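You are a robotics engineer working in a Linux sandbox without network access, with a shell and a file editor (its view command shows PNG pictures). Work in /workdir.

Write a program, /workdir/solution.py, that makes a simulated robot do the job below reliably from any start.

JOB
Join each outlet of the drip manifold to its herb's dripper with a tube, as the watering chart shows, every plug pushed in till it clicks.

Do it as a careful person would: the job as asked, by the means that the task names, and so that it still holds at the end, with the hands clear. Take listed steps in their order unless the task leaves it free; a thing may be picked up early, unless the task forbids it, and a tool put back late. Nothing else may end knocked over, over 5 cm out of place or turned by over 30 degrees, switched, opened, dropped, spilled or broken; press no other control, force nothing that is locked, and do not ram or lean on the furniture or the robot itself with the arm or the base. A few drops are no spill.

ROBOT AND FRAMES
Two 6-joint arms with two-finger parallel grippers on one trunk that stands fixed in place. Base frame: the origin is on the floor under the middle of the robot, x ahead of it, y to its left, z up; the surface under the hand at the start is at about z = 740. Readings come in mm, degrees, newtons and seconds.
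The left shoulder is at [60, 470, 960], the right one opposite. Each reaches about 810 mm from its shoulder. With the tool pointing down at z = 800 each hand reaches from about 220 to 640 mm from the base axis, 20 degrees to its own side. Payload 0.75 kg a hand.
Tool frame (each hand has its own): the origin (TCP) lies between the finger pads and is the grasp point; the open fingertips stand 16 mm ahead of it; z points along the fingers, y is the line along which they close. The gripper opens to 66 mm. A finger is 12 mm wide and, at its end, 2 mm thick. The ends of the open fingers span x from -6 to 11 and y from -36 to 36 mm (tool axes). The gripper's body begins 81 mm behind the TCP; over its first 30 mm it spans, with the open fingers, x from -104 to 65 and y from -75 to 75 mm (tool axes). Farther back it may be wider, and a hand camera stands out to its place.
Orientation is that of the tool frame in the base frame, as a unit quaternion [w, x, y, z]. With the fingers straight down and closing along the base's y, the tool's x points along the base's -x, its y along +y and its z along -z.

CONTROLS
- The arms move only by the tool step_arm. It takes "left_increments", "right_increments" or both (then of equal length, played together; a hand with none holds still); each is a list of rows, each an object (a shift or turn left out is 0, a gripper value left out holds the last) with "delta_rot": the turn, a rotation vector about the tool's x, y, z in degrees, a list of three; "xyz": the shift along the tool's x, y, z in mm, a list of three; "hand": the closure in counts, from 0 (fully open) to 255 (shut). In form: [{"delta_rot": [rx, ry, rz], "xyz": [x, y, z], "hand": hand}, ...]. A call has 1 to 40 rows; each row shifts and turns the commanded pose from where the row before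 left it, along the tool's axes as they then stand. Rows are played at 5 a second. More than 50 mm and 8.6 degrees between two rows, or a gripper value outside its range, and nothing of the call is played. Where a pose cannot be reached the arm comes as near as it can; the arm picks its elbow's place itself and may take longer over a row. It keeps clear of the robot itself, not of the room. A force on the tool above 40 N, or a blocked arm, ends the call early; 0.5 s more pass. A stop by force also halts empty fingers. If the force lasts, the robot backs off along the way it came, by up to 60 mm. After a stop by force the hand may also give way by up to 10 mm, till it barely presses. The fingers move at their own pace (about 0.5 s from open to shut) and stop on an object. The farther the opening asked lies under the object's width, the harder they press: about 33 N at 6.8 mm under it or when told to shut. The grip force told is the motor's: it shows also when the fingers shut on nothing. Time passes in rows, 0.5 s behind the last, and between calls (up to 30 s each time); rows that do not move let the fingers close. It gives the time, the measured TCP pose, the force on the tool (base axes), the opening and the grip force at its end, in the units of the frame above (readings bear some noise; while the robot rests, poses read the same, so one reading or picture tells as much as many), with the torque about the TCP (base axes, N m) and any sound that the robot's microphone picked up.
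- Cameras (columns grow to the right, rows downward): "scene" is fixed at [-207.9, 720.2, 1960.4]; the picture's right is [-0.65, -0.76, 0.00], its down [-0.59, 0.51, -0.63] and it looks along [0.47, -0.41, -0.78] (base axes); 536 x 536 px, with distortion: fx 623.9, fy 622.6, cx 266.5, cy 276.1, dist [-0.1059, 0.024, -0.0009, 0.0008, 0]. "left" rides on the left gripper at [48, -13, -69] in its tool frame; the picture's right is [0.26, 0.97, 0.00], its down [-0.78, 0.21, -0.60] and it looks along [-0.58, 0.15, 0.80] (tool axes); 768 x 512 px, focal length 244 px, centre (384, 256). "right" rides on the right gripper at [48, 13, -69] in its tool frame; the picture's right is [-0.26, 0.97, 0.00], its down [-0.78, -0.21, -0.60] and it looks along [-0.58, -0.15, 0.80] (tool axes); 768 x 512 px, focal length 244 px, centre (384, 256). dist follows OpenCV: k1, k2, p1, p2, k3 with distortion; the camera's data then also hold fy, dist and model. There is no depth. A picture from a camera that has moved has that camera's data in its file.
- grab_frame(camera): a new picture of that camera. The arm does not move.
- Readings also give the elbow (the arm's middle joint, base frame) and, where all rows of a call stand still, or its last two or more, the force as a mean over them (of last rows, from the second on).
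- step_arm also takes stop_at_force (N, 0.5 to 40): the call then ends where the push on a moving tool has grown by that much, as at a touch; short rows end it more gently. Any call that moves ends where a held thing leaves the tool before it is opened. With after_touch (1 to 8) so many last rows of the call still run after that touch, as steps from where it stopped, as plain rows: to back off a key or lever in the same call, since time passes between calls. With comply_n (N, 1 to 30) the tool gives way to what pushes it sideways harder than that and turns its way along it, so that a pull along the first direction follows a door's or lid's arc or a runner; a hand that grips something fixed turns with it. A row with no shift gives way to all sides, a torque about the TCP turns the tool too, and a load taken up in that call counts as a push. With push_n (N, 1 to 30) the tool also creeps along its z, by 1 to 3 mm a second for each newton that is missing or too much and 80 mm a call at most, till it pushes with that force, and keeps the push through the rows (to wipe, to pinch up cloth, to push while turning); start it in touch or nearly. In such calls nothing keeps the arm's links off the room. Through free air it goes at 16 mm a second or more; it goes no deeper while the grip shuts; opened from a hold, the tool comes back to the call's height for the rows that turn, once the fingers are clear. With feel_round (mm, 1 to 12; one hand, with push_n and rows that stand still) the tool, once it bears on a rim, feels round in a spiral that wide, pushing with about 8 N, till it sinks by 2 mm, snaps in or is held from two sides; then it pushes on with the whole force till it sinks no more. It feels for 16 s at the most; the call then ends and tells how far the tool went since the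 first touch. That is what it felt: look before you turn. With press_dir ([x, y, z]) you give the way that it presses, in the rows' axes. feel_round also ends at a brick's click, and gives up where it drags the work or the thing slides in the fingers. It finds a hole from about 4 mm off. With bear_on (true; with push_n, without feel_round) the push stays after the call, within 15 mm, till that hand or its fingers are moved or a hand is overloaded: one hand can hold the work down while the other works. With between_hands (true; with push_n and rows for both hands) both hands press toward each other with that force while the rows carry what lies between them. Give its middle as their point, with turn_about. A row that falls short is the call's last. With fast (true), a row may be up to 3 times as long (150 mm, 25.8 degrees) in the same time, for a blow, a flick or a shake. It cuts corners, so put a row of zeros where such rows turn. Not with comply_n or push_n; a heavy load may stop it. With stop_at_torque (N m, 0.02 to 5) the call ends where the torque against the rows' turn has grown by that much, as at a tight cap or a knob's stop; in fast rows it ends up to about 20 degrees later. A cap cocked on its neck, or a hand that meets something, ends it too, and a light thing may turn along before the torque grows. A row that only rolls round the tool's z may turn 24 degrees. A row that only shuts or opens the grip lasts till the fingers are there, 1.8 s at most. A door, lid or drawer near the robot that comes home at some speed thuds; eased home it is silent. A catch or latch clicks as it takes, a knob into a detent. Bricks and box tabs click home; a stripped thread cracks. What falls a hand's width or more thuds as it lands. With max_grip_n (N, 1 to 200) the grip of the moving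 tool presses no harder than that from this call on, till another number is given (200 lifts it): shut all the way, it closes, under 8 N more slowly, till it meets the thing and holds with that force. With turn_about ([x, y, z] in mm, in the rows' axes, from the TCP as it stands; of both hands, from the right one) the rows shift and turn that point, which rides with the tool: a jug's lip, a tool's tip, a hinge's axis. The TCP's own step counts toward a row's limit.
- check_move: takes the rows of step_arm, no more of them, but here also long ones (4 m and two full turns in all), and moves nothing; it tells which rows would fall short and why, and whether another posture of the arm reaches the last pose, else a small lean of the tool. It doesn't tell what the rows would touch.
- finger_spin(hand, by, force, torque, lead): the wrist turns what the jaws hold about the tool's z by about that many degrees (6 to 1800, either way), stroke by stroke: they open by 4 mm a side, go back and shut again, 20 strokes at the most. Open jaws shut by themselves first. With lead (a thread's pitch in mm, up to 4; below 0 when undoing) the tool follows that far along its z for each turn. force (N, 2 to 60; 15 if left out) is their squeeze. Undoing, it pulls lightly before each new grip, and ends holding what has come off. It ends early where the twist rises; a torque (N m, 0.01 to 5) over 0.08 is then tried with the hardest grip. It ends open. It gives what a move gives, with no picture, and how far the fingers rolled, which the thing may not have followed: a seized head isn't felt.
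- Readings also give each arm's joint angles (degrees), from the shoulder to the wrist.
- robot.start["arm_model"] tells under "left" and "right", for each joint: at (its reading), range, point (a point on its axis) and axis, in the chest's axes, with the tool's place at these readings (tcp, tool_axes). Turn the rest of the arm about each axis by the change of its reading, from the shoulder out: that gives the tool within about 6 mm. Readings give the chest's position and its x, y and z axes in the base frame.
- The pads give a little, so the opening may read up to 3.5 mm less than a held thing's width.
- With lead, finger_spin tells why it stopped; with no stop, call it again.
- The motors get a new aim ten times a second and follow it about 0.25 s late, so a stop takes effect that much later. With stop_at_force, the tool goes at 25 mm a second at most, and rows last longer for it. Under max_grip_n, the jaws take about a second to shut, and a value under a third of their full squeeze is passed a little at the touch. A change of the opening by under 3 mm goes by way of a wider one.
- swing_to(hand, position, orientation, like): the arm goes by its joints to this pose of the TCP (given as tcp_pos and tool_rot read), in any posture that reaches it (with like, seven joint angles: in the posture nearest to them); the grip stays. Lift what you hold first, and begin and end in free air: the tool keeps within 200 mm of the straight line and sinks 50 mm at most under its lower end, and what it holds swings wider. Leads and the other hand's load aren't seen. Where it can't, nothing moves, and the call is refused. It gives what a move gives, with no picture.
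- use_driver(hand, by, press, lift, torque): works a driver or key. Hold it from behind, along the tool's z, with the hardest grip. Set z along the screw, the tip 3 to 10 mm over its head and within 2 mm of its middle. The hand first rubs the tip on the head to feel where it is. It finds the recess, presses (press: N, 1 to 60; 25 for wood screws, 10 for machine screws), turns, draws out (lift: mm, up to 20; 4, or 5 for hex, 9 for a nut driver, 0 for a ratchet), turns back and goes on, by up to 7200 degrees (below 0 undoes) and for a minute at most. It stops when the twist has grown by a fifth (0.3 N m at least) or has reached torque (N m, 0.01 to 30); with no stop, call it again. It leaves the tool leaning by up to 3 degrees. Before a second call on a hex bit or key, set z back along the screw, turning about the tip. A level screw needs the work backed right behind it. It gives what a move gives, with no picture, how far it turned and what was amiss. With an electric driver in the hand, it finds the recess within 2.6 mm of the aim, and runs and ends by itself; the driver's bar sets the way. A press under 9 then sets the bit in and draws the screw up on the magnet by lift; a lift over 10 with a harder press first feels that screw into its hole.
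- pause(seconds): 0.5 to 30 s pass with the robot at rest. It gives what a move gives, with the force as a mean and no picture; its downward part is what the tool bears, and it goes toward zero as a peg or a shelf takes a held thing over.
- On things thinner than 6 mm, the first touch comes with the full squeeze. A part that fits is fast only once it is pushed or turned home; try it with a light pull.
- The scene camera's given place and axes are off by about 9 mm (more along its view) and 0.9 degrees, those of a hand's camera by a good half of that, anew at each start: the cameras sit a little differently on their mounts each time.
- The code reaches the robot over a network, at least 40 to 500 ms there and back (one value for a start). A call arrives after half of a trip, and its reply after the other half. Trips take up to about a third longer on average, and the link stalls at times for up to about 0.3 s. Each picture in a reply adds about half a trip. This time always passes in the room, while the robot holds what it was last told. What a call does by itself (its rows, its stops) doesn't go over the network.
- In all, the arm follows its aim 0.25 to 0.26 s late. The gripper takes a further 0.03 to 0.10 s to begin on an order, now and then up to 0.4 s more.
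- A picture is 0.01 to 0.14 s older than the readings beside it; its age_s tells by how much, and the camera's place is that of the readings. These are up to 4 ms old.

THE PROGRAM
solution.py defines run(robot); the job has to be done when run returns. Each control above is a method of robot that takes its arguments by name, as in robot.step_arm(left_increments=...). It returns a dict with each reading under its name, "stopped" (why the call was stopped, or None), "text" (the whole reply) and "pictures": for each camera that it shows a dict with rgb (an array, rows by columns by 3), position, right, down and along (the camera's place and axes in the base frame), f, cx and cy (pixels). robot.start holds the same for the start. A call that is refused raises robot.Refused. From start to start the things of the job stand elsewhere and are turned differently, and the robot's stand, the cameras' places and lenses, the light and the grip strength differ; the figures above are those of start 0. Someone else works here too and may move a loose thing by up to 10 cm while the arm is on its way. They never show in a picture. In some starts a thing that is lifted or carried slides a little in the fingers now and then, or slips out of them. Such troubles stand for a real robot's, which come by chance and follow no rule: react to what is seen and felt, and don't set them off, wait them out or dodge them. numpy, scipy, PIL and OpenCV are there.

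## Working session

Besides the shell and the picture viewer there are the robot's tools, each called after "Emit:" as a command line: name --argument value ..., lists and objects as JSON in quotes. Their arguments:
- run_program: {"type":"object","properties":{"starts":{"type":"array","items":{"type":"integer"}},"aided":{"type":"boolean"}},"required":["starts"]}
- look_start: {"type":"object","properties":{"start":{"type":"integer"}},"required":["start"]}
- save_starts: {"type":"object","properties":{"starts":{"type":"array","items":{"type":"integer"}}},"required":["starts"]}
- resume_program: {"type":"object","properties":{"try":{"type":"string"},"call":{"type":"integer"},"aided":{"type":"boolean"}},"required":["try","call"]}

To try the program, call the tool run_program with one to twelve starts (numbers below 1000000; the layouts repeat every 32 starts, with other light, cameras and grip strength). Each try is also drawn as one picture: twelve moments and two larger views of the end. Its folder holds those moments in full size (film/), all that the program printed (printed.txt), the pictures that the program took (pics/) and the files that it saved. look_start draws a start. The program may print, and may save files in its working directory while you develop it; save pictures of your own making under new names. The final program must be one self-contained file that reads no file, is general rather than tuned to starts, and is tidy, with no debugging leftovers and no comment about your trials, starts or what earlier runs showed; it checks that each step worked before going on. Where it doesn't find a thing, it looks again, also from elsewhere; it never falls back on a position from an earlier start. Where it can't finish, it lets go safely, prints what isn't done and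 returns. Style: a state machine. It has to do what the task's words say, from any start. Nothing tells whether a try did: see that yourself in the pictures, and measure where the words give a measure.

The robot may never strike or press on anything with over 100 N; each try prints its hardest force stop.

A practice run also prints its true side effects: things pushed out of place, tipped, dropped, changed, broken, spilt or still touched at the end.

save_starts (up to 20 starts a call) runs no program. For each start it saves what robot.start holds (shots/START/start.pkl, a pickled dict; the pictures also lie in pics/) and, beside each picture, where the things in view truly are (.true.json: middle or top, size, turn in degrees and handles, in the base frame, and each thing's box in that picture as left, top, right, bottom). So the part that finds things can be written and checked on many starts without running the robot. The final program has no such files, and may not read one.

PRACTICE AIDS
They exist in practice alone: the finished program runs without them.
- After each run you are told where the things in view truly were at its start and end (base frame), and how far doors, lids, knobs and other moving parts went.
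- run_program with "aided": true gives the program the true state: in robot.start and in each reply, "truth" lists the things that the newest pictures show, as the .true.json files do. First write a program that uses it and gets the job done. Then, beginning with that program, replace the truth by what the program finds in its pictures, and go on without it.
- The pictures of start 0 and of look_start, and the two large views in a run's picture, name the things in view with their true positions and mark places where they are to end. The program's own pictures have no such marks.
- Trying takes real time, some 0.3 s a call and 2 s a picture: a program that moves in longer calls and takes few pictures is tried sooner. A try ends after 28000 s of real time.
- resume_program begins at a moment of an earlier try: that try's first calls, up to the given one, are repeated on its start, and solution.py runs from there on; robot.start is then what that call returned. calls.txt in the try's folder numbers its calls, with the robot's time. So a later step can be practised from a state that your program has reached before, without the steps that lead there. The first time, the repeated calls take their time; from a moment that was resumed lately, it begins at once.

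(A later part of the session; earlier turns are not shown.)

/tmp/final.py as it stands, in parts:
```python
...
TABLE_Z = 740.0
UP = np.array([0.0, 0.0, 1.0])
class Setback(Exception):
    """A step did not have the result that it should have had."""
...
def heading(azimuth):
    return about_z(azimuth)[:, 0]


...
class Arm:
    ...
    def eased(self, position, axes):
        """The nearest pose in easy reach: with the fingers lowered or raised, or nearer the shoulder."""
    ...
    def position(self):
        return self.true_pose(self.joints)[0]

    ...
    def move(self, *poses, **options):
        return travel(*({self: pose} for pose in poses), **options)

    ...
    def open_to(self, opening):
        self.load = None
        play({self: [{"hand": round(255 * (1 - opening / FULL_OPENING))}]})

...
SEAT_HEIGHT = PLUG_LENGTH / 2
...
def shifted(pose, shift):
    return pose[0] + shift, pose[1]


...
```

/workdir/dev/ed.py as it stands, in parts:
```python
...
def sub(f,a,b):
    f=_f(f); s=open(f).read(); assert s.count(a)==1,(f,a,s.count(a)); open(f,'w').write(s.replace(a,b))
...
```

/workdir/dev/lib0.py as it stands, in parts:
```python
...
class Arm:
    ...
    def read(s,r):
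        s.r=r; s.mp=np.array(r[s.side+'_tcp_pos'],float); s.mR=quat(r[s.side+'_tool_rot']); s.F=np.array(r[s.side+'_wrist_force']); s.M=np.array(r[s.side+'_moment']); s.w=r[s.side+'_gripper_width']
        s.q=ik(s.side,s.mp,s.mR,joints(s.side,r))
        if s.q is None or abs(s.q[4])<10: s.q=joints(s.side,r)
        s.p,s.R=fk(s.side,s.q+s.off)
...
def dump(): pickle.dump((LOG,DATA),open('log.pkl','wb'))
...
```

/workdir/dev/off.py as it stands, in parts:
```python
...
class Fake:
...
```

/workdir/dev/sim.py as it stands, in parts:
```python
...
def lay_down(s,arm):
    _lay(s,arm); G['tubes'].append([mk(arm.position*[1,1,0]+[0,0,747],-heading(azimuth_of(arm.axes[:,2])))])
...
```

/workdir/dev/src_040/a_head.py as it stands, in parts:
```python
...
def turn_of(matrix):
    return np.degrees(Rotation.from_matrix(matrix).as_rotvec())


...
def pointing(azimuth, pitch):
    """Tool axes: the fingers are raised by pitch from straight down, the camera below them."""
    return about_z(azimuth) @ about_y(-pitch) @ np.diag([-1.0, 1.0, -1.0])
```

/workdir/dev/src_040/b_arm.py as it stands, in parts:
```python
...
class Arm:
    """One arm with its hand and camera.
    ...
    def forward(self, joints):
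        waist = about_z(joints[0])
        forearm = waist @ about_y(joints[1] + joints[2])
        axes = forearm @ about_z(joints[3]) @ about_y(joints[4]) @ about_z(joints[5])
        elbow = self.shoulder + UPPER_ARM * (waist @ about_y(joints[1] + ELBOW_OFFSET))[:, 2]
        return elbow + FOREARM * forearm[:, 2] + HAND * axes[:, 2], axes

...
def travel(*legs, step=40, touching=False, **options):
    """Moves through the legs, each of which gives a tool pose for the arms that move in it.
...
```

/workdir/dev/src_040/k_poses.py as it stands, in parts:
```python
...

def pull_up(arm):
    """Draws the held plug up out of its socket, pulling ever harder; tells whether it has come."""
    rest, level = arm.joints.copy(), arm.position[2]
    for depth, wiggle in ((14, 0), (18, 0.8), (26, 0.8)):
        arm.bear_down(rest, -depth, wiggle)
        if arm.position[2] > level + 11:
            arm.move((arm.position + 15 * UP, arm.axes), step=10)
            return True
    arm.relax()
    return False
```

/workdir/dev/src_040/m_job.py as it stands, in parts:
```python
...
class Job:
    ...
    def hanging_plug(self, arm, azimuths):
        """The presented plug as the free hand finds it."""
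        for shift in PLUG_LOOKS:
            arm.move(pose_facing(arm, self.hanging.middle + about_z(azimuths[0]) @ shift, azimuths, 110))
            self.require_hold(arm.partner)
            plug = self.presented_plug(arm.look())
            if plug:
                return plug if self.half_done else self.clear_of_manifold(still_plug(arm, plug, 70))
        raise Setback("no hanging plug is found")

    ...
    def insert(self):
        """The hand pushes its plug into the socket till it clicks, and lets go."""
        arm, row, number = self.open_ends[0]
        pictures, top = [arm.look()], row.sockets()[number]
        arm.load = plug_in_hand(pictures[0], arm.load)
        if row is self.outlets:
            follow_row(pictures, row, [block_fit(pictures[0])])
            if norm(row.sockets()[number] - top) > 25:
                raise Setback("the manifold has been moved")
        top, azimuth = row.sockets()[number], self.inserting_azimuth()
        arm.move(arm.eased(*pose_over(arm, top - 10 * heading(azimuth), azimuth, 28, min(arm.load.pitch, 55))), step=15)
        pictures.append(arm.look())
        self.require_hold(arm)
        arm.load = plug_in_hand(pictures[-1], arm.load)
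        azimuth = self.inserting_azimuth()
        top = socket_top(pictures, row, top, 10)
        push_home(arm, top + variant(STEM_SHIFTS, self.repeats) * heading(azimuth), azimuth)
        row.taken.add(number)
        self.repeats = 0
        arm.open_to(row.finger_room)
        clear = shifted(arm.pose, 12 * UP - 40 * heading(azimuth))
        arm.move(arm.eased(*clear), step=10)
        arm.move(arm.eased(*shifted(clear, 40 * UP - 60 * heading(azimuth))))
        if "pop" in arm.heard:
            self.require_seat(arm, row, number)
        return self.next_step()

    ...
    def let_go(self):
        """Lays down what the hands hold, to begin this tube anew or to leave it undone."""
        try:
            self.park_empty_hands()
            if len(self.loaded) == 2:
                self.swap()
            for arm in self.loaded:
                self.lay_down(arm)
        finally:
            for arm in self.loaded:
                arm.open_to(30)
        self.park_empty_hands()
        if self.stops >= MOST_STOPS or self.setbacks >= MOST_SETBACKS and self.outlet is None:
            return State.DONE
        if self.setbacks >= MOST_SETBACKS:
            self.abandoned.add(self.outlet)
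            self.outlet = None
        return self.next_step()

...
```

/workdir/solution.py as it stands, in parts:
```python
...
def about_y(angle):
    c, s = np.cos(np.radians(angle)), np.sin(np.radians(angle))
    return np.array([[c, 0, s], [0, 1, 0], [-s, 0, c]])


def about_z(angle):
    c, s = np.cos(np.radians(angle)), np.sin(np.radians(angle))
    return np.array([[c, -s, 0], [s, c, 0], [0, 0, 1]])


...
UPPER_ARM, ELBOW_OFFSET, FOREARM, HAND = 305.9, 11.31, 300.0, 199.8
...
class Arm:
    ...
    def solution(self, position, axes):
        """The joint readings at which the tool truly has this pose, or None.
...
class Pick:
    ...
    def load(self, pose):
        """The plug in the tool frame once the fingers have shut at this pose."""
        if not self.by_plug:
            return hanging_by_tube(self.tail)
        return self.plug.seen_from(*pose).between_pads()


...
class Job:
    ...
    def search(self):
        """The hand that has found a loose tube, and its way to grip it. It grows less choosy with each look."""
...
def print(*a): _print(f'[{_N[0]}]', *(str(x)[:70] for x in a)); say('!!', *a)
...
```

```bash
cd /workdir/dev; grep -c 'leant' ../runs/0{3,4}*_*/out.txt | grep -v ':0'; for f in $(grep -l leant ../runs/0{3,4}*_*/out.txt); do echo $f; grep leant $f | head -3 | cut -c1-220; done; cat off.py; sed -n 1,60p sim.py
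```

```text
../runs/037_start11/out.txt:3
../runs/037_start3/out.txt:5
../runs/037_start7/out.txt:1
../runs/038_start38/out.txt:59
../runs/037_start11/out.txt
272 t=397 l5 [360  44 826] F=[ 2 -4 -2] w=27.3 the left forearm leant on something, up to 12 N
273 t=398 l2 [352  45 832] F=[ 3 -4 -3] w=27.3 left hand out of reach, approached as far as the arm can: row 1 (row 1: the arm would meet the robot's body; short by 28.0 mm and 1.0 degrees) the left wrist leant on someth
292 t=426 l24 [ 309   97 1024] F=[ 3 -3 -1] w=65.9 the left wrist leant on something, up to 5 N
../runs/037_start3/out.txt
567 t=809 l16 [372  16 887] F=[-1  0  3] w=65.9 the left wrist leant on something, up to 47 N heard: pop hardest press of base, trunk or arm so far: 47 N stops so far: 1 stopped in row 11 (left hand): the arm was blocked
568 t=811 the left wrist leant on something, up to 6 N heard: thud hardest press of base, trunk or arm so far: 47 N stops so far: 1
569 t=812 l1 [367  12 887] F=[0 0 1] w=65.9 the left wrist leant on something, up to 5 N hardest press of base, trunk or arm so far: 47 N stops so far: 1
../runs/037_start7/out.txt
267 t=439 l5 [368  23 825] F=[ 4 -5 -3] w=27.6 the left wrist leant on something, up to 7 N
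../runs/038_start38/out.txt
453 t=826 l40 [381  65 889] F=[19 -4  3] w=65.5 the left wrist leant on something, up to 6 N
454 t=829 l17 [389  78 870] F=[ 2 -2 -1] w=65.7 the left wrist leant on something, up to 9 N heard: pop, thud stops so far: 1, the hardest at 40 N stopped in row 11 (left hand): the force on the tool passed its limit at 
457 t=839 l40 [354 269 994] F=[ 1 -3 -2] w=65.9 the left wrist leant on something, up to 61 N heard: pop, pop, pop stops so far: 2, the hardest at 62 N stopped in row 31 (left hand): the force on the tool passed its limi
# offline harness
import pickle,glob,os,sys,time,numpy as np
np.set_printoptions(precision=2,suppress=True,linewidth=200)
for f in sorted(glob.glob('/workdir/dev/src/[a-y]_*.py')): exec(compile(open(f).read(),f,'exec'))
class Fake:
    def __init__(s,start): s.start=start
    def grab_frame(s,camera): return {'pictures':{camera:s.pic}}
def survey(s,run='018'):
    rb=Fake(pickle.load(open(f'/workdir/shots/{s}/start.pkl','rb'))); A={k:Arm(rb,k) for k in('left','right')}; P=[]
    first={k:Picture(A[k],rb.start['pictures'][k]) for k in A}
    for d in pickle.load(open(f'/workdir/runs/{run}_start{s}/d.pkl','rb')):
        a=A[d['side']]; a.take_readings(d['reading']); rb.pic=d['pic']; p=a.look(); p.truth=d['truth']; P.append(p)
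    calibrate_mount(A['left'],[first['left'],P[0],P[1]]); calibrate_mount(A['right'],[first['right'],P[6],P[7]])
    for k,ii in (('left',(0,1)),('right',(6,7))):
        calibrate_colours(A[k],[P[i] for i in ii])
        for i,p in enumerate(P):
            if p.arm is A[k] and i not in ii: p.rgb*=A[k].colour_gains
    for p in P: p.place()
    return A,P
def show(ims,n,sc=1,name='m'):
    ims=[np.clip(i,0,255).astype(np.uint8) for i in ims]; ims=[cv2.cvtColor(i,cv2.COLOR_GRAY2BGR) if i.ndim==2 else i[...,::-1] for i in ims]
    h=max(i.shape[0] for i in ims); w=max(i.shape[1] for i in ims); ims=[cv2.copyMakeBorder(np.ascontiguousarray(i),0,h-i.shape[0]+2,0,w-i.shape[1]+2,0) for i in ims]
    while len(ims)%n: ims.append(ims[0]*0)
    m=np.vstack([np.hstack(ims[i:i+n]) for i in range(0,len(ims),n)])
    cv2.imwrite(f'/workdir/dev/{name}.png',cv2.resize(m,None,fx=sc,fy=sc,interpolation=cv2.INTER_AREA if sc<1 else cv2.INTER_CUBIC))
def calibrated(s,run='018',idx=(9,2,3,5,8,10,0,1,6,7)):
    A,P=survey(s,run); arms=list(A.values()); V=[P[i] for i in idx]
    O=outlet_row(); Dr=dripper_row()
    m=calibrate_joints(arms,O,Dr,V)
    for p in P: p.place()
    return A,P,O,Dr,m
def cached(s):
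    f=f'/workdir/dev/cal{s}.pkl'
    if not os.path.exists(f):
        A,P,O,Dr,m=calibrated(s)
        pickle.dump(({k:(a.offsets,a.tool_shift) for k,a in A.items()},(O.middle,O.azimuth,Dr.middle,Dr.azimuth)),open(f,'wb'))
    A,P=survey(s); c,r=pickle.load(open(f,'rb'))
    for k in A: A[k].offsets,A[k].tool_shift=c[k]
    for p in P: p.place()
    O=outlet_row(); Dr=dripper_row(); O.middle,O.azimuth,Dr.middle,Dr.azimuth=r
    return A,P,O,Dr
GOOD=(0,2,3,4,5,6,7,10,11)
class Run:
    """pictures of a dev run, with the calibration of its end"""
    def __init__(s,name):
        s.dir=glob.glob(f'/workdir/runs/{name}')[0]; s.log,s.states=pickle.load(open(s.dir+'/log.pkl','rb'))
        s.files=[f for f in sorted(glob.glob(s.dir+'/pics/*.png'),key=lambda f:int(f.split('/')[-1].split('_')[0])) if '/000_' not in f]
        s.files=s.files[len(s.files)-len(s.log):]
        s.job=Job(Fake(pickle.load(open('/workdir/shots/0/start.pkl','rb')))); s.at(10**6)
    def at(s,call):
        d=s.states[max(k for k in s.states if k<=call)][1]; j=s.job
        for k,v in d['job'].items():
            if isinstance(v,tuple) and v and isinstance(v[0],str): v=Plug(**v[1]) if v[0]=='Plug' else State[v[1]]
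            if k in ('links','chart_stand','split','outlet','hanging','setbacks','repeats','checks','abandoned','failed_picks'): setattr(j,k,v)
        for a in (j.left,j.right): a.__dict__.update({k:Plug(**v[1]) if isinstance(v,tuple) and isinstance(v[0],str) else v for k,v in d['arms'][a.side].items()})
        for r,v in zip((j.outlets,j.drippers),d['rows']): r.middle,r.azimuth,r.taken=v
        return j
    def pic(s,i):
        d=s.log[i]; a=getattr(s.job,d['side']); a.joints,a.opening=d['joints'],d['opening']
        p=Picture(a,dict(rgb=cv2.imread(s.files[i])[...,::-1],f=d['focal'],cx=d['centre'][0],cy=d['centre'][1]))
        p.call=d['call']; p.truth=[t for t in d['truth'] or [] if t['name']=='tube plug']; return p
def draw(p,plug,sc=4,h=55):
    o=body_outline(plug,p); c=np.round(o.mean(0)).astype(int); c=np.clip(c,h,p.size-h)
    im=cv2.resize(p.rgb[c[1]-h:c[1]+h,c[0]-h:c[0]+h],None,fx=sc,fy=sc,interpolation=cv2.INTER_CUBIC)
    for q in (o-c+h+.5)*sc-.5: cv2.circle(im,tuple(np.round(q).astype(int).tolist()),1,(0,255,255),-1)
    return im[::-1,::-1]
# kinematic dry run
exec(open('off.py').read())
import json,collections,traceback
np.set_printoptions(precision=0,suppress=True)
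DEAD_BAND=np.zeros(6)
ROWS=[]
for s in [f'023_start{s}' for s in (0,1,2,3,5,6,7,8,9,10,11,12)]+[f'029_start{s}' for s in range(13,21)]:
    st=pickle.load(open(f'/workdir/runs/{s}/log.pkl','rb'))[1]; d=next(st[k][1] for k in sorted(st) if st[k][0]=='FETCH'); ROWS.append((d['rows'],d['job']['chart_stand'],s))
START=pickle.load(open('/workdir/shots/0/start.pkl','rb'))
class RB:
    start=START
    class Refused(Exception): pass
class Pic:
    def __init__(s,a): s.arm=a; s.position=a.position+a.axes@a.mount[0]
    def project(s,p): return np.asarray(p)[...,:2]*100
Arm.look=lambda s:Pic(s)
Arm.rest=lambda s,t:None
W=collections.defaultdict(list); G={}
def note(kind,val,info): W[kind,G['state']].append((val,G['seed'],info))
def play(rows,**o):
    job=G['job']; G['calls']+=1
    poses={a:[a.forward(a.joints)] for a in rows}
    for a,rr in rows.items():
        for r in rr:
            if 'hand' in r:
                a.opening=66*(1-r['hand']/255) if r['hand']<255 else G['thick']
            if 'delta_rot' in r:
                p,x=poses[a][-1]; poses[a].append((p+x@r['xyz'],x@turn(r['delta_rot'])))
                assert norm(r['xyz'])<50 and norm(r['delta_rot'])<8.6,(r,G['state'])
    n=max(map(len,poses.values())); ob=Obstacles(job.rows,job.chart_stand)
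    for i in range(1,n):
        P={a:(poses[a][min(i,len(poses[a])-1)] if a in poses else a.pose) for a in job.arms}
        pts={a:hand_points(P[a],a.opening) for a in P}
        if norm(P[job.left][0]-P[job.right][0])<350: d=cdist(*pts.values()); d[len(HAND_BODY):,len(HAND_BODY):]+=13; note('gap',d.min(),(P[job.left][0],P[job.right][0]))
        for a in poses:
            j=a.solution(*P[a])
            note('bend',-1 if j is None else j[4],(a.side,P[a][0]))
            if P[a][0][2]<960:
                body=pts[a][:len(HAND_BODY)]
                note('obst',ob.clearance(body),(a.side,P[a][0])); note('table',body[:,2].min()-740,(a.side,P[a][0]))
                if G['state'] not in('INSERT',): note('fing',ob.clearance(pts[a][len(HAND_BODY):]),(a.side,P[a][0]))
    if n>1:
        for a in rows: a.joints=a.aim.copy()

    return {'stopped':None}
def plugs_on_table(pic,around=None,reach=np.inf):
    a=pic.arm
    return [p for t in G['tubes'] for p in t if (norm(p.middle-around)<reach if around is not None else norm((p.middle-pic.position)[:2])<260)]
def trace_tube(pic,plug):
    pts=plug.middle-TAILS[:,None]*plug.axis; pts[TAILS>=20,2]=743
    room=np.full(len(TAILS),23.)
    if plug.crowded: room[TAILS<plug.crowded]=0
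    return pts,np.tile(-plug.axis,(len(TAILS),1)),room
_bear=Arm.bear_down
def bear(a,rest,depth,wiggle=0):
    _bear(a,rest,min(depth,9),0)
    if depth>16 and G['rng'].random()>G['fail']: a.heard='snap'
Arm.bear_down=bear
ONCE={}
def feel_into_hole(a):
```

```bash
cd /workdir/dev; cp ../solution.py /tmp/solution_040.py; cat src/a_head.py src/b_arm.py src/c_picture.py > ../solution.py; cat >> ../solution.py <<'EOF'

import re, pickle
def run(robot):
    L, R = Arm(robot, "left"), Arm(robot, "right"); L.partner, R.partner = R, L
    travel({R: (np.array([340, -250, 1030.]), pointing(15, 15)), L: (np.array([420, 100, 950.]), pointing(-10, 55))})
    out = []; first = True
    for y in (-60, -20, 20, 60, 110, 160):
        for z in (810, 860, 920):
            for az, pitch in ((0, 55), (0, 65), (0, 75), (-12, 75), (12, 75)):
                p, X = L.forward(L.aim); Y = pointing(az, pitch); q = np.array([470., y, z])
                rows = [{"xyz": (X.T @ (q - p)).tolist(), "delta_rot": turn_of(X.T @ Y).tolist()}] + [{"xyz": (Y.T @ [-7., 0, 0]).tolist()}] * 39
                r = robot.check_move(left_increments=rows)
                if first: print(r["text"][:600], list(r)); first = False
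                out.append((y, z, az, pitch, r["text"]))
    pickle.dump(out, open("probe.pkl", "wb"))
EOF
sed -n 1,90p src/a_head.py
```

```text
"""Joins each outlet of the drip manifold to its herb's dripper, as the chart shows.

The hands share the work on a tube. One picks it up at one end and lets the other plug hang,
where the second hand takes it. That plug goes into the dripper while the other end is held
up; then the left hand pushes the other plug into the outlet.

Lengths are in mm, angles in degrees, forces in newtons; places are in the base frame.
"""
from dataclasses import dataclass, field, replace
from enum import Enum, auto
from itertools import combinations, product

import cv2
import numpy as np
from scipy.optimize import least_squares, linear_sum_assignment, minimize
from scipy.spatial.distance import cdist
from scipy.spatial.transform import Rotation

TABLE_Z = 740.0
UP = np.array([0.0, 0.0, 1.0])


class Setback(Exception):
    """A step did not have the result that it should have had."""


class Tangle(Setback):
    """A hand has more than one tube."""


class Blocked(Setback):
    """Something holds a hand back, such as a tube that has caught on it."""


class Moved(Setback):
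    """A socket is not where it was."""


# ---------------------------------------------------------------------------------- geometry

def unit(vector):
    vector = np.asarray(vector, float)
    return vector / np.linalg.norm(vector, axis=-1, keepdims=True)


def norm(vector):
    return float(np.linalg.norm(vector))


def turn(rotation_vector):
    return cv2.Rodrigues(np.radians(np.asarray(rotation_vector, float)))[0]


def turn_of(matrix):
    return np.degrees(Rotation.from_matrix(matrix).as_rotvec())


def about_y(angle):
    c, s = np.cos(np.radians(angle)), np.sin(np.radians(angle))
    return np.array([[c, 0, s], [0, 1, 0], [-s, 0, c]])


def about_z(angle):
    c, s = np.cos(np.radians(angle)), np.sin(np.radians(angle))
    return np.array([[c, -s, 0], [s, c, 0], [0, 0, 1]])


def heading(azimuth):
    return about_z(azimuth)[:, 0]


def azimuth_of(vector):
    return float(np.degrees(np.arctan2(vector[1], vector[0])))


def angle_between(a, b):
    return float(np.degrees(np.arccos(np.clip(unit(a) @ unit(b), -1, 1))))


def aligning(a, b):
    """The smallest rotation that takes direction a to direction b."""
    axis = np.cross(a, b)
    return turn(axis / max(norm(axis), 1e-9) * angle_between(a, b))


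def pointing(azimuth, pitch):
    """Tool axes: the fingers are raised by pitch from straight down, the camera below them."""
    return about_z(azimuth) @ about_y(-pitch) @ np.diag([-1.0, 1.0, -1.0])
```

Emit:
run_program --starts '[11]' --aided true

```text
start 11: the program ran to its end; ended at 12 s after 91 calls; force stops 0; side effects: none; picture: runs/041_start11/film.png
truly, at the start (base frame, mm): drip tube middle [488.0, 293.0, 743.0]; tube plug middle [422.0, 286.0, 747.0], turned -127.0 degrees; tube plug middle [399.0, 256.0, 747.0], turned -127.0 degrees; drip tube middle [441.0, 411.0, 743.0]; tube plug middle [332.0, 403.0, 747.0], turned -75.0 degrees; tube plug middle [342.0, 366.0, 747.0], turned -75.0 degrees; drip tube middle [594.0, 543.0, 743.0]; tube plug middle [488.0, 521.0, 747.0], turned -68.0 degrees; tube plug middle [502.0, 486.0, 747.0], turned -68.0 degrees; drip tube middle [401.0, -116.0, 743.0]; tube plug middle [300.0, -76.0, 747.0], turned -102.0 degrees; tube plug middle [292.0, -113.0, 747.0], turned -102.0 degrees; drip tube middle [504.0, -252.0, 743.0]; tube plug middle [396.0, -238.0, 747.0], turned -87.0 degrees; tube plug middle [398.0, -276.0, 747.0], turned -87.0 degrees; drip tube middle [423.0, -393.0, 743.0]
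truly, at the end (base frame, mm): drip tube middle [488.0, 293.0, 743.0]; tube plug middle [422.0, 286.0, 747.0], turned -127.0 degrees; tube plug middle [399.0, 256.0, 747.0], turned -127.0 degrees; drip tube middle [441.0, 411.0, 743.0]; tube plug middle [332.0, 403.0, 747.0], turned -75.0 degrees; tube plug middle [342.0, 366.0, 747.0], turned -75.0 degrees; drip tube middle [594.0, 543.0, 743.0]; tube plug middle [488.0, 521.0, 747.0], turned -68.0 degrees; tube plug middle [502.0, 486.0, 747.0], turned -68.0 degrees; drip tube middle [401.0, -116.0, 743.0]; tube plug middle [300.0, -76.0, 747.0], turned -102.0 degrees; tube plug middle [292.0, -113.0, 747.0], turned -102.0 degrees; drip tube middle [504.0, -252.0, 743.0]; tube plug middle [396.0, -238.0, 747.0], turned -87.0 degrees; tube plug middle [398.0, -276.0, 747.0], turned -87.0 degrees; drip tube middle [423.0, -393.0, 743.0]
left hand would fall short: row 29, 30, 31, 32, 33, 34, 35, 36, 37, 38, 39, 40 (row 29: the arm would meet the robot's body; short by 3.0 mm and 0.0 degrees; no clear posture reaches the last pose from here; it does with the tool turned by [0.0, 30.0, -1.0] degrees about the base axes) ['stopped', 'text', 'left hand would fall short', 'truth', 'pictures']
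```

```bash
cd /workdir/dev; cp /tmp/solution_040.py ../solution.py; cat > t50.py <<'EOF'
exec(open('off.py').read())
import re
np.set_printoptions(precision=0,suppress=True)
a=Arm(Fake(pickle.load(open('/workdir/shots/0/start.pkl','rb'))),'left')
for y,z,az,pitch,t in pickle.load(open('/workdir/runs/041_start11/probe.pkl','rb')):
    m=re.search(r'\(row (\d+): ([^;]*); short by ([\d.]+)',t)
    if not m: print(y,z,az,pitch,'free'); continue
    x=470-7*(int(m[1])-1)+float(m[3]); X=pointing(az,pitch); p=np.array([x,y,z]); w=p-HAND*X[:,2]; j=a.solution(p,X)
    el=None if j is None else a.shoulder+UPPER_ARM*(about_z(j[0])@about_y(j[1]+ELBOW_OFFSET))[:,2]
    print(y,z,az,pitch,'row',m[1],'x',x,m[2][-16:],'wrist',w,'elbow',el)
EOF
python t50.py
```

```text
-60 810 0 55 row 29 x 277.0 the robot's body wrist [113. -60. 925.] elbow [  88.  192. 1085.]
-60 810 0 65 row 30 x 277.0 the robot's body wrist [ 96. -60. 894.] elbow [  79.  184. 1068.]
-60 810 0 75 row 1 x 476.0 at the shoulder) wrist [283. -60. 862.] elbow None
-60 810 -12 75 row 19 x 353.0 the robot's body wrist [164. -20. 862.] elbow [ 119.  191. 1070.]
-60 810 12 75 row 1 x 501.0 at the shoulder) wrist [ 312. -100.  862.] elbow None
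-60 860 0 55 free
-60 860 0 65 free
-60 860 0 75 row 30 x 270.0 the robot's body wrist [ 77. -60. 912.] elbow [  69.  189. 1080.]
-60 860 -12 75 row 30 x 270.0 the robot's body wrist [ 81. -20. 912.] elbow [  72.  204. 1111.]
-60 860 12 75 row 1 x 487.0 at the shoulder) wrist [ 298. -100.  912.] elbow None
-60 920 0 55 free
-60 920 0 65 free
-60 920 0 75 free
-60 920 -12 75 free
-60 920 12 75 row 1 x 479.0 at the shoulder) wrist [ 290. -100.  972.] elbow None
-20 810 0 55 row 29 x 277.0 the robot's body wrist [113. -20. 925.] elbow [  88.  209. 1117.]
-20 810 0 65 row 29 x 277.0 the robot's body wrist [ 96. -20. 894.] elbow [  80.  198. 1099.]
-20 810 0 75 row 18 x 356.0 the robot's body wrist [163. -20. 862.] elbow [ 119.  191. 1070.]
-20 810 -12 75 row 19 x 352.0 the robot's body wrist [163.  20. 862.] elbow [ 121.  203. 1096.]
-20 810 12 75 row 1 x 475.0 at the shoulder) wrist [286. -60. 862.] elbow None
-20 860 0 55 free
-20 860 0 65 free
-20 860 0 75 row 30 x 271.0 the robot's body wrist [ 78. -20. 912.] elbow [  70.  204. 1111.]
-20 860 -12 75 row 30 x 271.0 the robot's body wrist [ 82.  20. 912.] elbow [  72.  220. 1135.]
-20 860 12 75 row 31 x 267.0 the robot's body wrist [ 78. -60. 912.] elbow [  70.  189. 1079.]
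-20 920 0 55 free
-20 920 0 65 free
-20 920 0 75 free
-20 920 -12 75 free
-20 920 12 75 free
20 810 0 55 row 29 x 277.0 the robot's body wrist [113.  20. 925.] elbow [  89.  226. 1142.]
20 810 0 65 row 29 x 277.0 the robot's body wrist [ 96.  20. 894.] elbow [  81.  213. 1124.]
20 810 0 75 row 18 x 357.0 the robot's body wrist [164.  20. 862.] elbow [ 122.  203. 1096.]
20 810 -12 75 row 19 x 350.0 the robot's body wrist [161.  60. 862.] elbow [ 123.  215. 1116.]
20 810 12 75 row 19 x 354.0 the robot's body wrist [165. -20. 862.] elbow [ 120.  191. 1070.]
20 860 0 55 free
20 860 0 65 free
20 860 0 75 row 30 x 272.0 the robot's body wrist [ 79.  20. 912.] elbow [  71.  220. 1135.]
20 860 -12 75 row 30 x 272.0 the robot's body wrist [ 83.  60. 912.] elbow [  73.  235. 1155.]
20 860 12 75 row 31 x 268.0 the robot's body wrist [ 79. -20. 912.] elbow [  70.  204. 1111.]
20 920 0 55 free
20 920 0 65 free
20 920 0 75 free
20 920 -12 75 free
20 920 12 75 free
60 810 0 55 row 29 x 278.0 the robot's body wrist [114.  60. 925.] elbow [  90.  242. 1162.]
60 810 0 65 row 29 x 278.0 the robot's body wrist [ 97.  60. 894.] elbow [  82.  226. 1144.]
60 810 0 75 row 18 x 357.0 the robot's body wrist [164.  60. 862.] elbow [ 125.  215. 1116.]
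60 810 -12 75 row 19 x 348.0 the robot's body wrist [159. 100. 862.] elbow [ 126.  226. 1132.]
60 810 12 75 row 18 x 355.0 the robot's body wrist [166.  20. 862.] elbow [ 123.  203. 1095.]
60 860 0 55 free
60 860 0 65 free
60 860 0 75 row 30 x 273.0 the robot's body wrist [ 80.  60. 912.] elbow [  71.  235. 1155.]
60 860 -12 75 row 30 x 273.0 the robot's body wrist [ 84. 100. 912.] elbow [  74.  250. 1172.]
60 860 12 75 row 31 x 268.0 the robot's body wrist [ 79.  20. 912.] elbow [  71.  220. 1135.]
60 920 0 55 free
60 920 0 65 free
60 920 0 75 free
60 920 -12 75 free
60 920 12 75 free
110 810 0 55 row 29 x 279.0 the robot's body wrist [115. 110. 925.] elbow [  92.  262. 1182.]
110 810 0 65 row 29 x 279.0 the robot's body wrist [ 98. 110. 894.] elbow [  84.  243. 1163.]
110 810 0 75 row 18 x 356.0 the robot's body wrist [163. 110. 862.] elbow [ 129.  229. 1135.]
110 810 -12 75 row 20 x 346.0 the robot's body wrist [157. 150. 862.] elbow [ 130.  238. 1147.]
110 810 12 75 row 18 x 356.0 the robot's body wrist [167.  70. 862.] elbow [ 128.  218. 1120.]
110 860 0 55 free
110 860 0 65 free
110 860 0 75 row 30 x 274.0 the robot's body wrist [ 81. 110. 912.] elbow [  73.  253. 1175.]
110 860 -12 75 row 30 x 274.0 the robot's body wrist [ 85. 150. 912.] elbow [  76.  267. 1188.]
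110 860 12 75 row 31 x 270.0 the robot's body wrist [ 81.  70. 912.] elbow [  72.  239. 1160.]
110 920 0 55 free
110 920 0 65 free
110 920 0 75 free
110 920 -12 75 free
110 920 12 75 free
160 810 0 55 row 29 x 278.0 the robot's body wrist [114. 160. 925.] elbow [  93.  281. 1198.]
160 810 0 65 row 29 x 278.0 the robot's body wrist [ 97. 160. 894.] elbow [  85.  257. 1178.]
160 810 0 75 row 19 x 354.0 the robot's body wrist [161. 160. 862.] elbow [ 134.  241. 1149.]
160 810 -12 75 row 20 x 343.0 the robot's body wrist [154. 200. 862.] elbow None
160 810 12 75 row 18 x 355.0 the robot's body wrist [166. 120. 862.] elbow [ 132.  232. 1138.]
160 860 0 55 free
160 860 0 65 free
160 860 0 75 row 30 x 275.0 the robot's body wrist [ 82. 160. 912.] elbow [  74.  270. 1191.]
160 860 -12 75 row 30 x 274.0 the robot's body wrist [ 85. 200. 912.] elbow [  78.  282. 1200.]
160 860 12 75 row 30 x 270.0 the robot's body wrist [ 81. 120. 912.] elbow [  73.  256. 1179.]
160 920 0 55 free
160 920 0 65 free
160 920 0 75 free
160 920 -12 75 free
160 920 12 75 free
```

View /workdir/start0/pics/000_scene.png

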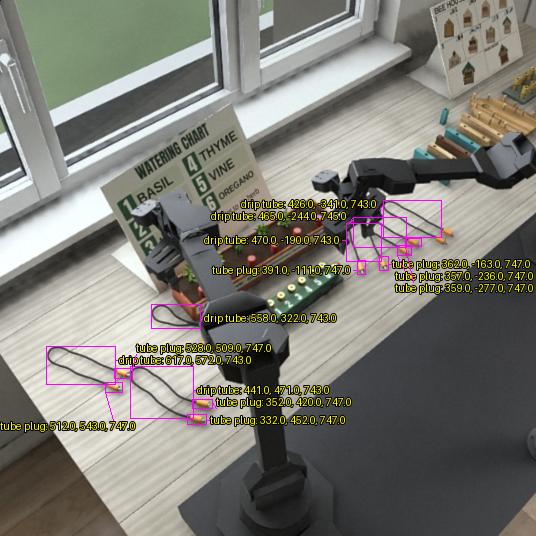

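```bash
cd /workdir/dev; cat > t51.py <<'EOF'
exec(open('off.py').read())
import re
np.set_printoptions(precision=0,suppress=True)
out=[]
for f in sorted(glob.glob('/workdir/runs/03[789]_*/out.txt')+glob.glob('/workdir/runs/040_*/out.txt')):
    t=open(f).read()
    st=pickle.load(open(f.replace('out.txt','log.pkl'),'rb'))[1]; d=st[10**6][1]['arms']['left']
    a=Arm(Fake(pickle.load(open('/workdir/shots/0/start.pkl','rb'))),'left'); a.offsets,a.tool_shift=d['offsets'],d['tool_shift']
    for m in re.finditer(r'== INSERT call (\d+).*?\n(.*?)\n(?=== )',t,re.S):
        b=m[2]; fe=re.search(r'FEEL l o (\S+).*\] \[(.*?)\] (\d+) az (-?\d+)',b)
        if not fe: continue
        top=np.array(re.search(r'socket_top \[(.*?)\]',b)[1].split(),float); mid=np.array(fe[2].split(),float); pitch,az=float(fe[3]),float(fe[4])
        X=pointing(az,pitch); p=top+SEAT_HEIGHT*UP-X@mid; j=a.solution(p,X)
        if j is None: continue
        w=p-X@(a.tool_shift+[0,0,HAND]); rp,rx=a.forward(j); rw=rp-HAND*rx[:,2]
        out.append((np.hypot(max(w[0]-130,0),w[2]-800),f.split('/')[3],m[1],pitch,w[[0,2]],rw[[0,2]],fe[1],'BODY'*("robot's" in b),'LEANT'*('leant' in b)))
out.sort(key=lambda o:o[0]); print(len(out))
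for o in out[:32]: print('%.0f'%o[0],*o[1:])
print([(round(o[0]),o[1],o[4],o[5]) for o in out[32:] if o[-1] or o[-2]])
EOF
python t51.py
```

```text
294
86 037_start11 261 78.0 [198. 852.] [197. 852.] snap BODY LEANT
96 040_start106 218 73.0 [198. 867.] [184. 865.] snap BODY 
97 040_start107 249 74.0 [199. 868.] [198. 868.] ---- BODY 
101 037_start7 256 74.0 [208. 863.] [211. 863.] snap  LEANT
101 039_start75 75 71.0 [194. 879.] [192. 878.] snap  
102 040_start122 93 73.0 [202. 872.] [189. 871.] snap BODY 
103 038_start39 140 72.0 [199. 877.] [202. 877.] snap  
104 040_start107 379 73.0 [207. 870.] [206. 870.] snap  
106 040_start107 135 72.0 [205. 875.] [204. 875.] snap  
107 040_start106 448 72.0 [210. 871.] [198. 868.] snap  
107 037_start10 195 71.0 [204. 878.] [189. 876.] snap BODY 
108 039_start72 161 71.0 [203. 879.] [215. 880.] snap  
109 037_start10 76 69.0 [196. 887.] [181. 885.] snap  
110 037_start7 407 71.0 [209. 876.] [212. 875.] snap  
110 040_start94 168 75.0 [218. 866.] [201. 864.] snap  
110 038_start39 208 71.0 [204. 882.] [207. 882.] snap  
110 037_start11 409 71.0 [210. 876.] [209. 876.] snap  
111 039_start90 628 74.0 [221. 864.] [212. 863.] snap  
111 037_start7 134 69.0 [202. 884.] [205. 884.] snap  
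112 037_start8 133 70.0 [203. 884.] [214. 885.] snap  
112 039_start80 544 75.0 [224. 861.] [223. 860.] snap  
112 038_start34 200 73.0 [214. 875.] [204. 873.] snap  
115 039_start90 74 70.0 [208. 884.] [196. 883.] snap  
116 040_start100 89 74.0 [223. 869.] [219. 867.] snap  
116 037_start7 482 68.0 [207. 887.] [210. 886.] snap  
118 039_start72 239 69.0 [208. 888.] [222. 889.] snap  
118 038_start43 425 68.0 [212. 885.] [212. 884.] snap  
118 040_start106 76 66.0 [201. 894.] [186. 892.] snap  
118 038_start43 125 66.0 [200. 896.] [200. 895.] snap  
119 039_start72 313 68.0 [209. 888.] [218. 889.] snap  
119 038_start33 79 70.0 [215. 884.] [213. 884.] snap  
119 038_start38 393 77.0 [237. 853.] [225. 853.] snap  
[(120, '038_start30', array([226., 872.]), array([204., 869.]))]
```

```bash
cd /workdir/dev; cat ed.py; cat > e17.py <<'EOF'
exec(open('ed.py').read())
sub('m_job','''        self.repeats = 0
        arm.open_to(row.finger_room)
        clear = shifted(arm.pose, 12 * UP - 40 * heading(azimuth))
        arm.move(arm.eased(*clear), step=10)
        arm.move(arm.eased(*shifted(clear, 40 * UP - 60 * heading(azimuth))))
''','''        self.repeats = 0
        release(arm, row.finger_room, azimuth)
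''')
sub('k_poses','''def pull_up(arm):''','''def release(arm, opening, azimuth):
    """Lets go of a seated plug and backs away, with the wrist high enough to clear the robot's own platform."""
    pitch = arm.load.pitch
    arm.open_to(opening)
    start = arm.position
    for rise, back, most_pitch, step in ((12, 40, 62, 10), (52, 100, 55, 40)):
        place = start + rise * UP - back * heading(azimuth)
        arm.move(arm.eased(place, pointing(azimuth, min(pitch, most_pitch))), step=step)


def pull_up(arm):''')
sub('a_head','''"""A hand has more than one tube."""''','''"""A hand has more than one tube, or one that does not hang freely."""''')
sub('m_job','''        raise Setback("no hanging plug is found")''','''        raise (Tangle if self.repeats and not self.half_done else Setback)("no hanging plug is found")''')
sub('m_job','''        """Lays down what the hands hold, to begin this tube anew or to leave it undone."""''','''        """Lays down what the hands hold, to begin this tube anew with another grip or to leave it undone."""''')
sub('m_job','''                self.lay_down(arm)
''','''                self.lay_down(arm)
                self.failed_picks.append(np.r_[arm.position[:2], TABLE_Z])
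''')
EOF
python e17.py; sed -n 60,140p sim.py; grep -n 'def pitch' -A6 src/e_plugs.py
```

```text
def _f(f): return '/workdir/dev/src/'+f+('' if f.endswith('.py') else '.py')
def sub(f,a,b):
    f=_f(f); s=open(f).read(); assert s.count(a)==1,(f,a,s.count(a)); open(f,'w').write(s.replace(a,b))
def cut(f,a,b,new):
    """replace from the start of a up to the start of b (None: the end)"""
    f=_f(f); s=open(f).read(); assert s.count(a)==1,(f,a,s.count(a)); i=s.index(a); j=len(s) if b is None else s.index(b,i+1); open(f,'w').write(s[:i]+new+s[j:])
def feel_into_hole(a):
    a.heard='snap'*(G['rng'].random()>G['fail'])
is_gone=lambda *a:False
plug_in_hand=lambda p,e:e
follow_row=block_fit=lambda *a:None
def socket_top(p,r,e,t):
    if G['rng'].random()<G['fail']: raise Moved('moved')
    return e
sightings=lambda *a:[]
_shut=shut_on
def shut_on(arm,pick):
    G['thick']=12.5 if pick.by_plug else 3.3; _shut(arm,pick); G['tubes']=[t for t in G['tubes'] if not any(p is pick.plug for p in t)]; G['last']=pick
    G['picks'].append(f"{arm.side[0]}{pick.tail:.0f}/{arm.load.pitch:.0f}")
_tp,_tt=take_plug,take_tube
def take_plug(*a): G['thick']=12.5; _tp(*a)
def take_tube(*a):
    G['thick']=3.3; arm,plug,tails,azs=a; way=way_to_take(arm,plug,[tube_grip(t) for t in tails],azs,-22)
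    MSG['tube room %s %s %.0f'%(arm.partner.by_plug and G['job'].half_done,tuple(int(has_room(arm,taking_pose(plug,g,*way),44)) for g in (-5,-15,-22,10)),way[0].middle[0])]+=1
    _tt(*a)
tube_likeness=lambda *a:0.6
plugs_in_air=lambda p,e,r:[e if G['state']=='UNPLUG' else G['hang']]
_present=Job.present
def present(s):
    r=_present(s); g=G['rng']; lean=np.radians(min(abs(g.normal(0,18)),45)); h=heading(g.uniform(0,360))
    off=g.normal(0,1,3)*([6,6,3] if s.half_done else [12,12,24]); 
    G['hang']=Plug(s.hanging.middle+off,np.sin(lean)*h-np.cos(lean)*UP); return r
Job.present=present
_lay=Job.lay_down
def lay_down(s,arm):
    _lay(s,arm); G['tubes'].append([mk(arm.position*[1,1,0]+[0,0,747],-heading(azimuth_of(arm.axes[:,2])))])
Job.lay_down=lay_down
def mk(m,ax):
    p=Plug(np.array(m,float),ax); p.crowded=G['rng'].choice([0,20,90],p=G['crowd']); return p
def tubes(s):
    out={}
    for d in pickle.load(open(f'/workdir/runs/{s}/log.pkl','rb'))[0][:13]:
        for t in d['truth']:
            if t['name']=='drip tube': c=np.array(t['centre']); cur=out.setdefault(next((k for k in out if norm(c-k)<6),tuple(c)),[])
            elif t['name']=='tube plug' and all(norm(p.middle-t['centre'])>6 for p in cur):
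                ax=heading(t['yaw']+90); ax*=np.sign((np.array(t['centre'])-c)@ax); cur.append(mk(t['centre'][:2]+[747],ax))
    for k,t in out.items():
        if not t and os.environ.get('V'): _p(s,'no plugs',np.array(k),len(out))
    return [t for t in out.values() if t]+[[mk([330,-330,747],heading(180))] for t in out.values() if not t]
def one(seed,fail=0,crowd=(1,0,0),verbose=False):
    g=np.random.default_rng(seed); job=Job(RB()); rows,stand,s=ROWS[seed%20]
    G.update(job=job,seed=seed,rng=g,fail=fail,crowd=crowd,calls=0,picks=[]); G['tubes']=tubes(s)
    for r,v in zip(job.rows,rows): r.middle,r.azimuth=v[0].copy(),v[1]
    if seed>=20: job.outlets.middle+=g.uniform(-1,1,2)*[10,15]; job.outlets.azimuth+=g.uniform(-4,4)
    job.chart_stand=stand; job.links={1:0,3:1,0:2,5:3,2:4,4:5}
    for a in job.arms: a.aim=a.joints=a.solution(*inward_pose(a,(340,50+300*a.sign,1030),15,15))
    job.split=max((3,4,2,5,1),key=job.drippers_in_reach); st=State.CHOOSE; seq=f'{job.split}/{job.drippers_in_reach(job.split)}'
    while st is not State.DONE:
        if st is State.PRESENT and job.half_done and g.random()<G.get('slip',0): job.loaded[0].opening=0; st=State.RECOVER
        if st is State.CARRY and job.half_done and job.repeats==0 and g.random()<G.get('regrip',0): st=State.PRESENT
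        if st is State.UNPLUG: G['thick']=12.5
        G['state']=st.name; seq+={'CHOOSE':' ','CHECK':'k','SWAP':'S','RECOVER':'!','LET_GO':'L','LOCATE':'?'}.get(st.name,st.name[0].lower()); st=job.advance(st)
    _p(seed,G['calls'],seq,G['picks'],'OK' if len(job.outlets.taken)==6 else ('FAIL',[[(p.middle,p.axis*100) for p in t] for t in G['tubes']],job.drippers.middle))
_p=print; MSG=collections.Counter()
def print(t): MSG[re.sub(r'\[.*','',t)]+=1
import re
_fw=first_with_room
def first_with_room(arm,poses,partner_pose=None):
    poses=list(poses)
    try: return _fw(arm,poses,partner_pose)
    except Setback:
        if os.environ.get('V'):
            _p(G['seed'],G['state'],arm.side,'partner',arm.partner.position,round(azimuth_of(arm.partner.axes[:,2])))
            for p in poses: _p('   ',p[0],round(azimuth_of(p[1][:,2])),round(angle_between(p[1][:,2],-UP)),arm.solution(*p),round(cdist(hand_points(p,arm.opening),hand_points(partner_pose or arm.partner.pose,arm.partner.opening)).min()))
        raise
_wt=way_to_take
def way_to_take(arm,plug,grips,azs,*k):
    try: return _wt(arm,plug,grips,azs,*k)
    except Setback:
        if os.environ.get('V'):
            _p(G['seed'],'way',arm.side,plug.middle,plug.axis*100,'partner',arm.partner.position,round(azimuth_of(arm.partner.axes[:,2])),len(grips))
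            for az in azs:
                p=taking_pose(plug,-5,grips[0],az,0.7); _p('   ',az,arm.solution(*p),round(cdist(hand_points(p,44),hand_points(arm.partner.pose,arm.partner.opening)).min()))
        raise
def summary():
    for k in sorted(W):
        v=sorted(W[k],key=lambda e:e[0]); lim=dict(gap=16,bend=12,obst=8,table=10,fing=8)[k[0]]
19:    def pitch(self):
20-        """Of a plug in the tool frame: the pitch of the fingers at which it stands upright."""
21-        return float(np.degrees(np.arctan2(self.axis[0], self.axis[2])))
22-
23-    def seen_from(self, position, axes):
24-        return Plug(axes.T @ (self.middle - position), axes.T @ self.axis, self.quality)
25-
```

```bash
cd /workdir/dev; (M=1 timeout 500 python sim.py 0 16 0.1 "(0.6,0.3,0.1)" > /tmp/s1.txt 2>&1 &  M=1 SLIP=0.2 REGRIP=0.2 timeout 500 python sim.py 20 32 0.1 "(0.6,0.3,0.1)" > /tmp/s2.txt 2>&1; wait); cut -c1-170 /tmp/s1.txt | tail -50; echo; cut -c1-170 /tmp/s2.txt | tail -45
```

```text
0 330 3/12 fptcici!ci fptSptcici fptSptci!cici!ci fptci!ciptci fptciptci fptciptci k ['l4/65', 'l56/90', 'l52/90', 'r56/90', 'r56/90', 'r56/90'] OK
1 281 3/12 fptcici fptcici fptcici fptciptci fptciptci fptciptci k ['l4/65', 'l4/65', 'l4/70', 'r56/90', 'r56/90', 'r56/90'] OK
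2 313 3/12 fptcici fptcici fptSptcici fptciptci fptciptci fptci!ci!ciptci!ci k ['l4/65', 'l4/70', 'l56/90', 'r56/90', 'r56/90', 'r48/90'] OK
3 303 3/12 fptcici!ci fptci!cici fptcici fptciptci fptciptci!ci!ci fptciptci k ['l4/65', 'l4/65', 'l4/65', 'r56/90', 'r56/90', 'r44/90'] OK
4 292 3/12 fptcici fptcici fptcici fptciptci fptciptci fptSptciptci k ['l4/65', 'l4/65', 'l4/65', 'r56/90', 'r52/90', 'r116/90'] OK
5 323 3/12 fptcici!ci fptcici!ci fptSptcici fptciptci fptciptci fptci!ciptci k ['l4/65', 'l4/65', 'l48/90', 'r56/90', 'r56/90', 'r56/90'] OK
6 299 3/12 fptci!cici fptcici fptSptci!cici!ci fptciptci fptciptci fptciptci k ['l4/65', 'l4/75', 'l56/90', 'r56/90', 'r56/90', 'r56/90'] OK
7 292 3/12 fptcici fptcici fptSptcici fptciptci fptciptci fptciptci k ['l4/65', 'l4/65', 'l56/90', 'r56/90', 'r56/90', 'r56/90'] OK
8 302 3/12 fptcici fptcici fptcici!ci fptciptci!ci fptci!ciptci fptciptci k ['l4/65', 'l4/75', 'l4/75', 'r56/90', 'r56/90', 'r56/90'] OK
9 329 3/12 fptSptcici fptSptcici fptSptcici fptciptci fptciptci!ci fptciptci k ['l56/90', 'l56/90', 'l56/90', 'r56/90', 'r56/90', 'r56/90'] OK
10 338 3/12 fptcici fptcici fptSptcici fptciptci!ci fptciptci fptSptci!ciptci k ['l4/65', 'l4/65', 'l56/90', 'r56/90', 'r56/90', 'l4/105'] OK
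11 326 3/12 fptcici fptcici!ci fptci!cici fptci!ci?!ciptci fptciptci fptci!ci?!ciptci k ['l4/65', 'l4/65', 'l4/70', 'r56/90', 'r56/90', 'r56/90'] OK
12 294 3/12 fptcici fptcici fptSptcici fptciptci fptciptci fptci!ciptci k ['l4/65', 'l4/65', 'l44/90', 'r56/90', 'r56/90', 'r56/90'] OK
13 311 3/12 fptcici fptci!cici fptSptcici fptciptci fptciptci fptSptciptci k ['l4/65', 'l4/75', 'l52/90', 'r56/90', 'r56/90', 'r116/90'] OK
14 319 3/12 fptcici fptSptcici fptSptcici fptciptci fptci!ciptci fptci!ciptci!ci k ['l4/65', 'l56/90', 'l56/90', 'r56/90', 'r56/90', 'r56/90'] OK
15 300 3/12 fptcici fptcici fptSptcici fptciptci fptci!ciptci fptciptci k ['l4/65', 'l4/65', 'l56/90', 'r56/90', 'r56/90', 'r56/90'] OK
('fing', 'CARRY') 1 seeds; worst 7 (2, ('left', array([526., 275., 879.])))
('fing', 'FETCH') 6 seeds; worst 3 (11, ('left', array([453., 302., 763.])))
('obst', 'CARRY') 2 seeds; worst 5 (0, ('left', array([542., 127., 877.])))
('obst', 'FETCH') 9 seeds; worst 4 (8, ('left', array([464., 306., 756.])))
('obst', 'INSERT') 16 seeds; worst 0 (0, ('right', array([543.,  25., 873.])))
18 INSERT: moved
17 INSERT: the plug has not clicked
3 tube room False (1, 1, 1, 1) 58

20 326 3/12 fptcici fptcici fptSptciptptci fptciptci fptciptci fptciptptptci!ci k ['l4/65', 'l4/65', 'l52/90', 'r56/90', 'r56/90', 'r56/90'] OK
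21 350 3/12 fptcici!ci fptSptcici!ci fptSptci!cici!ci?!ci?!ci fptciptci fptciptci fptciptptptci k ['l4/65', 'l56/90', 'l56/90', 'r56/90', 'r56/90', 'r56/90'] OK
22 375 3/12 fptciptptci fptcici fptcici fptciptptptci fptci!uptci!uptciptci fptciptci k ['l4/65', 'l4/65', 'l4/70', 'r56/90', 'r56/90', 'r48/90'] OK
23 323 3/12 fptcici!ci fptSptcici fptSptcici fptciptci fptciptci!ci?!ci fptciptci k ['l4/65', 'l56/90', 'l56/90', 'r56/90', 'r56/90', 'r44/90'] OK
24 431 3/12 fptcici fptcici fptcici fptci!uptciptci fptci!ciptpt!uptciptci fptci!ciptptptptptptptci k ['l4/65', 'l4/65', 'l4/65', 'r56/90', 'r56/90', 'r44/90'] OK
25 519 3/12 fptcipt!uptci!ci?!ciptptpt!uptci!cici fptcici fptci!ci?!ciptptci fptciptci fptci!uptciptptptptptci fptci!uptciptci k ['l4/65', 'l4/65', 'l4/75', 'r56/90', 'r5
26 349 3/12 fptcici fptcici!ci fptciptptci fptciptptptptptci fptciptptptci fptciptci!ci k ['l4/65', 'l4/65', 'l4/75', 'r56/90', 'r56/90', 'r56/90'] OK
27 339 3/12 fptcici!ci fptcici!ci fptSptcici fptci!uptci!ciptci fptciptci fptciptci k ['l4/65', 'l4/65', 'l56/90', 'r56/90', 'r56/90', 'r56/90'] OK
28 363 3/12 fptci!cici!ci fptci!cici fptSptci!cici fptciptptptci fptciptptptci fptciptci!ci!ci k ['l4/65', 'l4/75', 'l56/90', 'r56/90', 'r56/90', 'r52/90'] OK
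29 314 3/12 fptcici fptcici!ci fptcici fptciptci fptci!ci!uptciptci fptciptci k ['l4/65', 'l4/65', 'l4/75', 'r56/90', 'r56/90', 'r56/90'] OK
30 353 3/12 fptciptptci fptSptcici fptSptcici fptciptci fptci!uptciptci fptciptci k ['l4/65', 'l56/90', 'l4/105', 'r56/90', 'r56/90', 'r56/90'] OK
31 382 3/12 fptcici fptciptptpt!uptcici fptSptcici fptci!ciptci fptci!ci?!ci!ciptci!ci fptciptci k ['l4/65', 'l4/65', 'l4/105', 'r56/90', 'r56/90', 'r56/90'] OK
('fing', 'CARRY') 1 seeds; worst 7 (28, ('left', array([486., 139., 841.])))
('fing', 'FETCH') 4 seeds; worst 4 (30, ('right', array([357., -88., 786.])))
('fing', 'TAKE') 1 seeds; worst 3 (26, ('left', array([319.,  15., 868.])))
('fing', 'UNPLUG') 7 seeds; worst 0 (22, ('left', array([502., 232., 861.])))
('gap', 'TAKE') 1 seeds; worst 14 (31, (array([368.,   6., 914.]), array([359.,   1., 952.])))
('obst', 'CARRY') 3 seeds; worst 5 (31, ('left', array([523., 128., 878.])))
('obst', 'FETCH') 7 seeds; worst 4 (23, ('right', array([ 583., -202.,  775.])))
('obst', 'INSERT') 12 seeds; worst 0 (20, ('right', array([543.,  25., 873.])))
('obst', 'TAKE') 1 seeds; worst 1 (26, ('left', array([322.,   3., 874.])))
('obst', 'UNPLUG') 7 seeds; worst 0 (22, ('left', array([525., 194., 839.])))
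24 INSERT: moved
17 tube room True (1, 1, 1, 1) 46
11 INSERT: the plug has not clicked
9 tube room False (1, 1, 1, 1) 58
4 tube room True (1, 0, 1, 1) 46
3 tube room True (1, 1, 1, 1) 58
```

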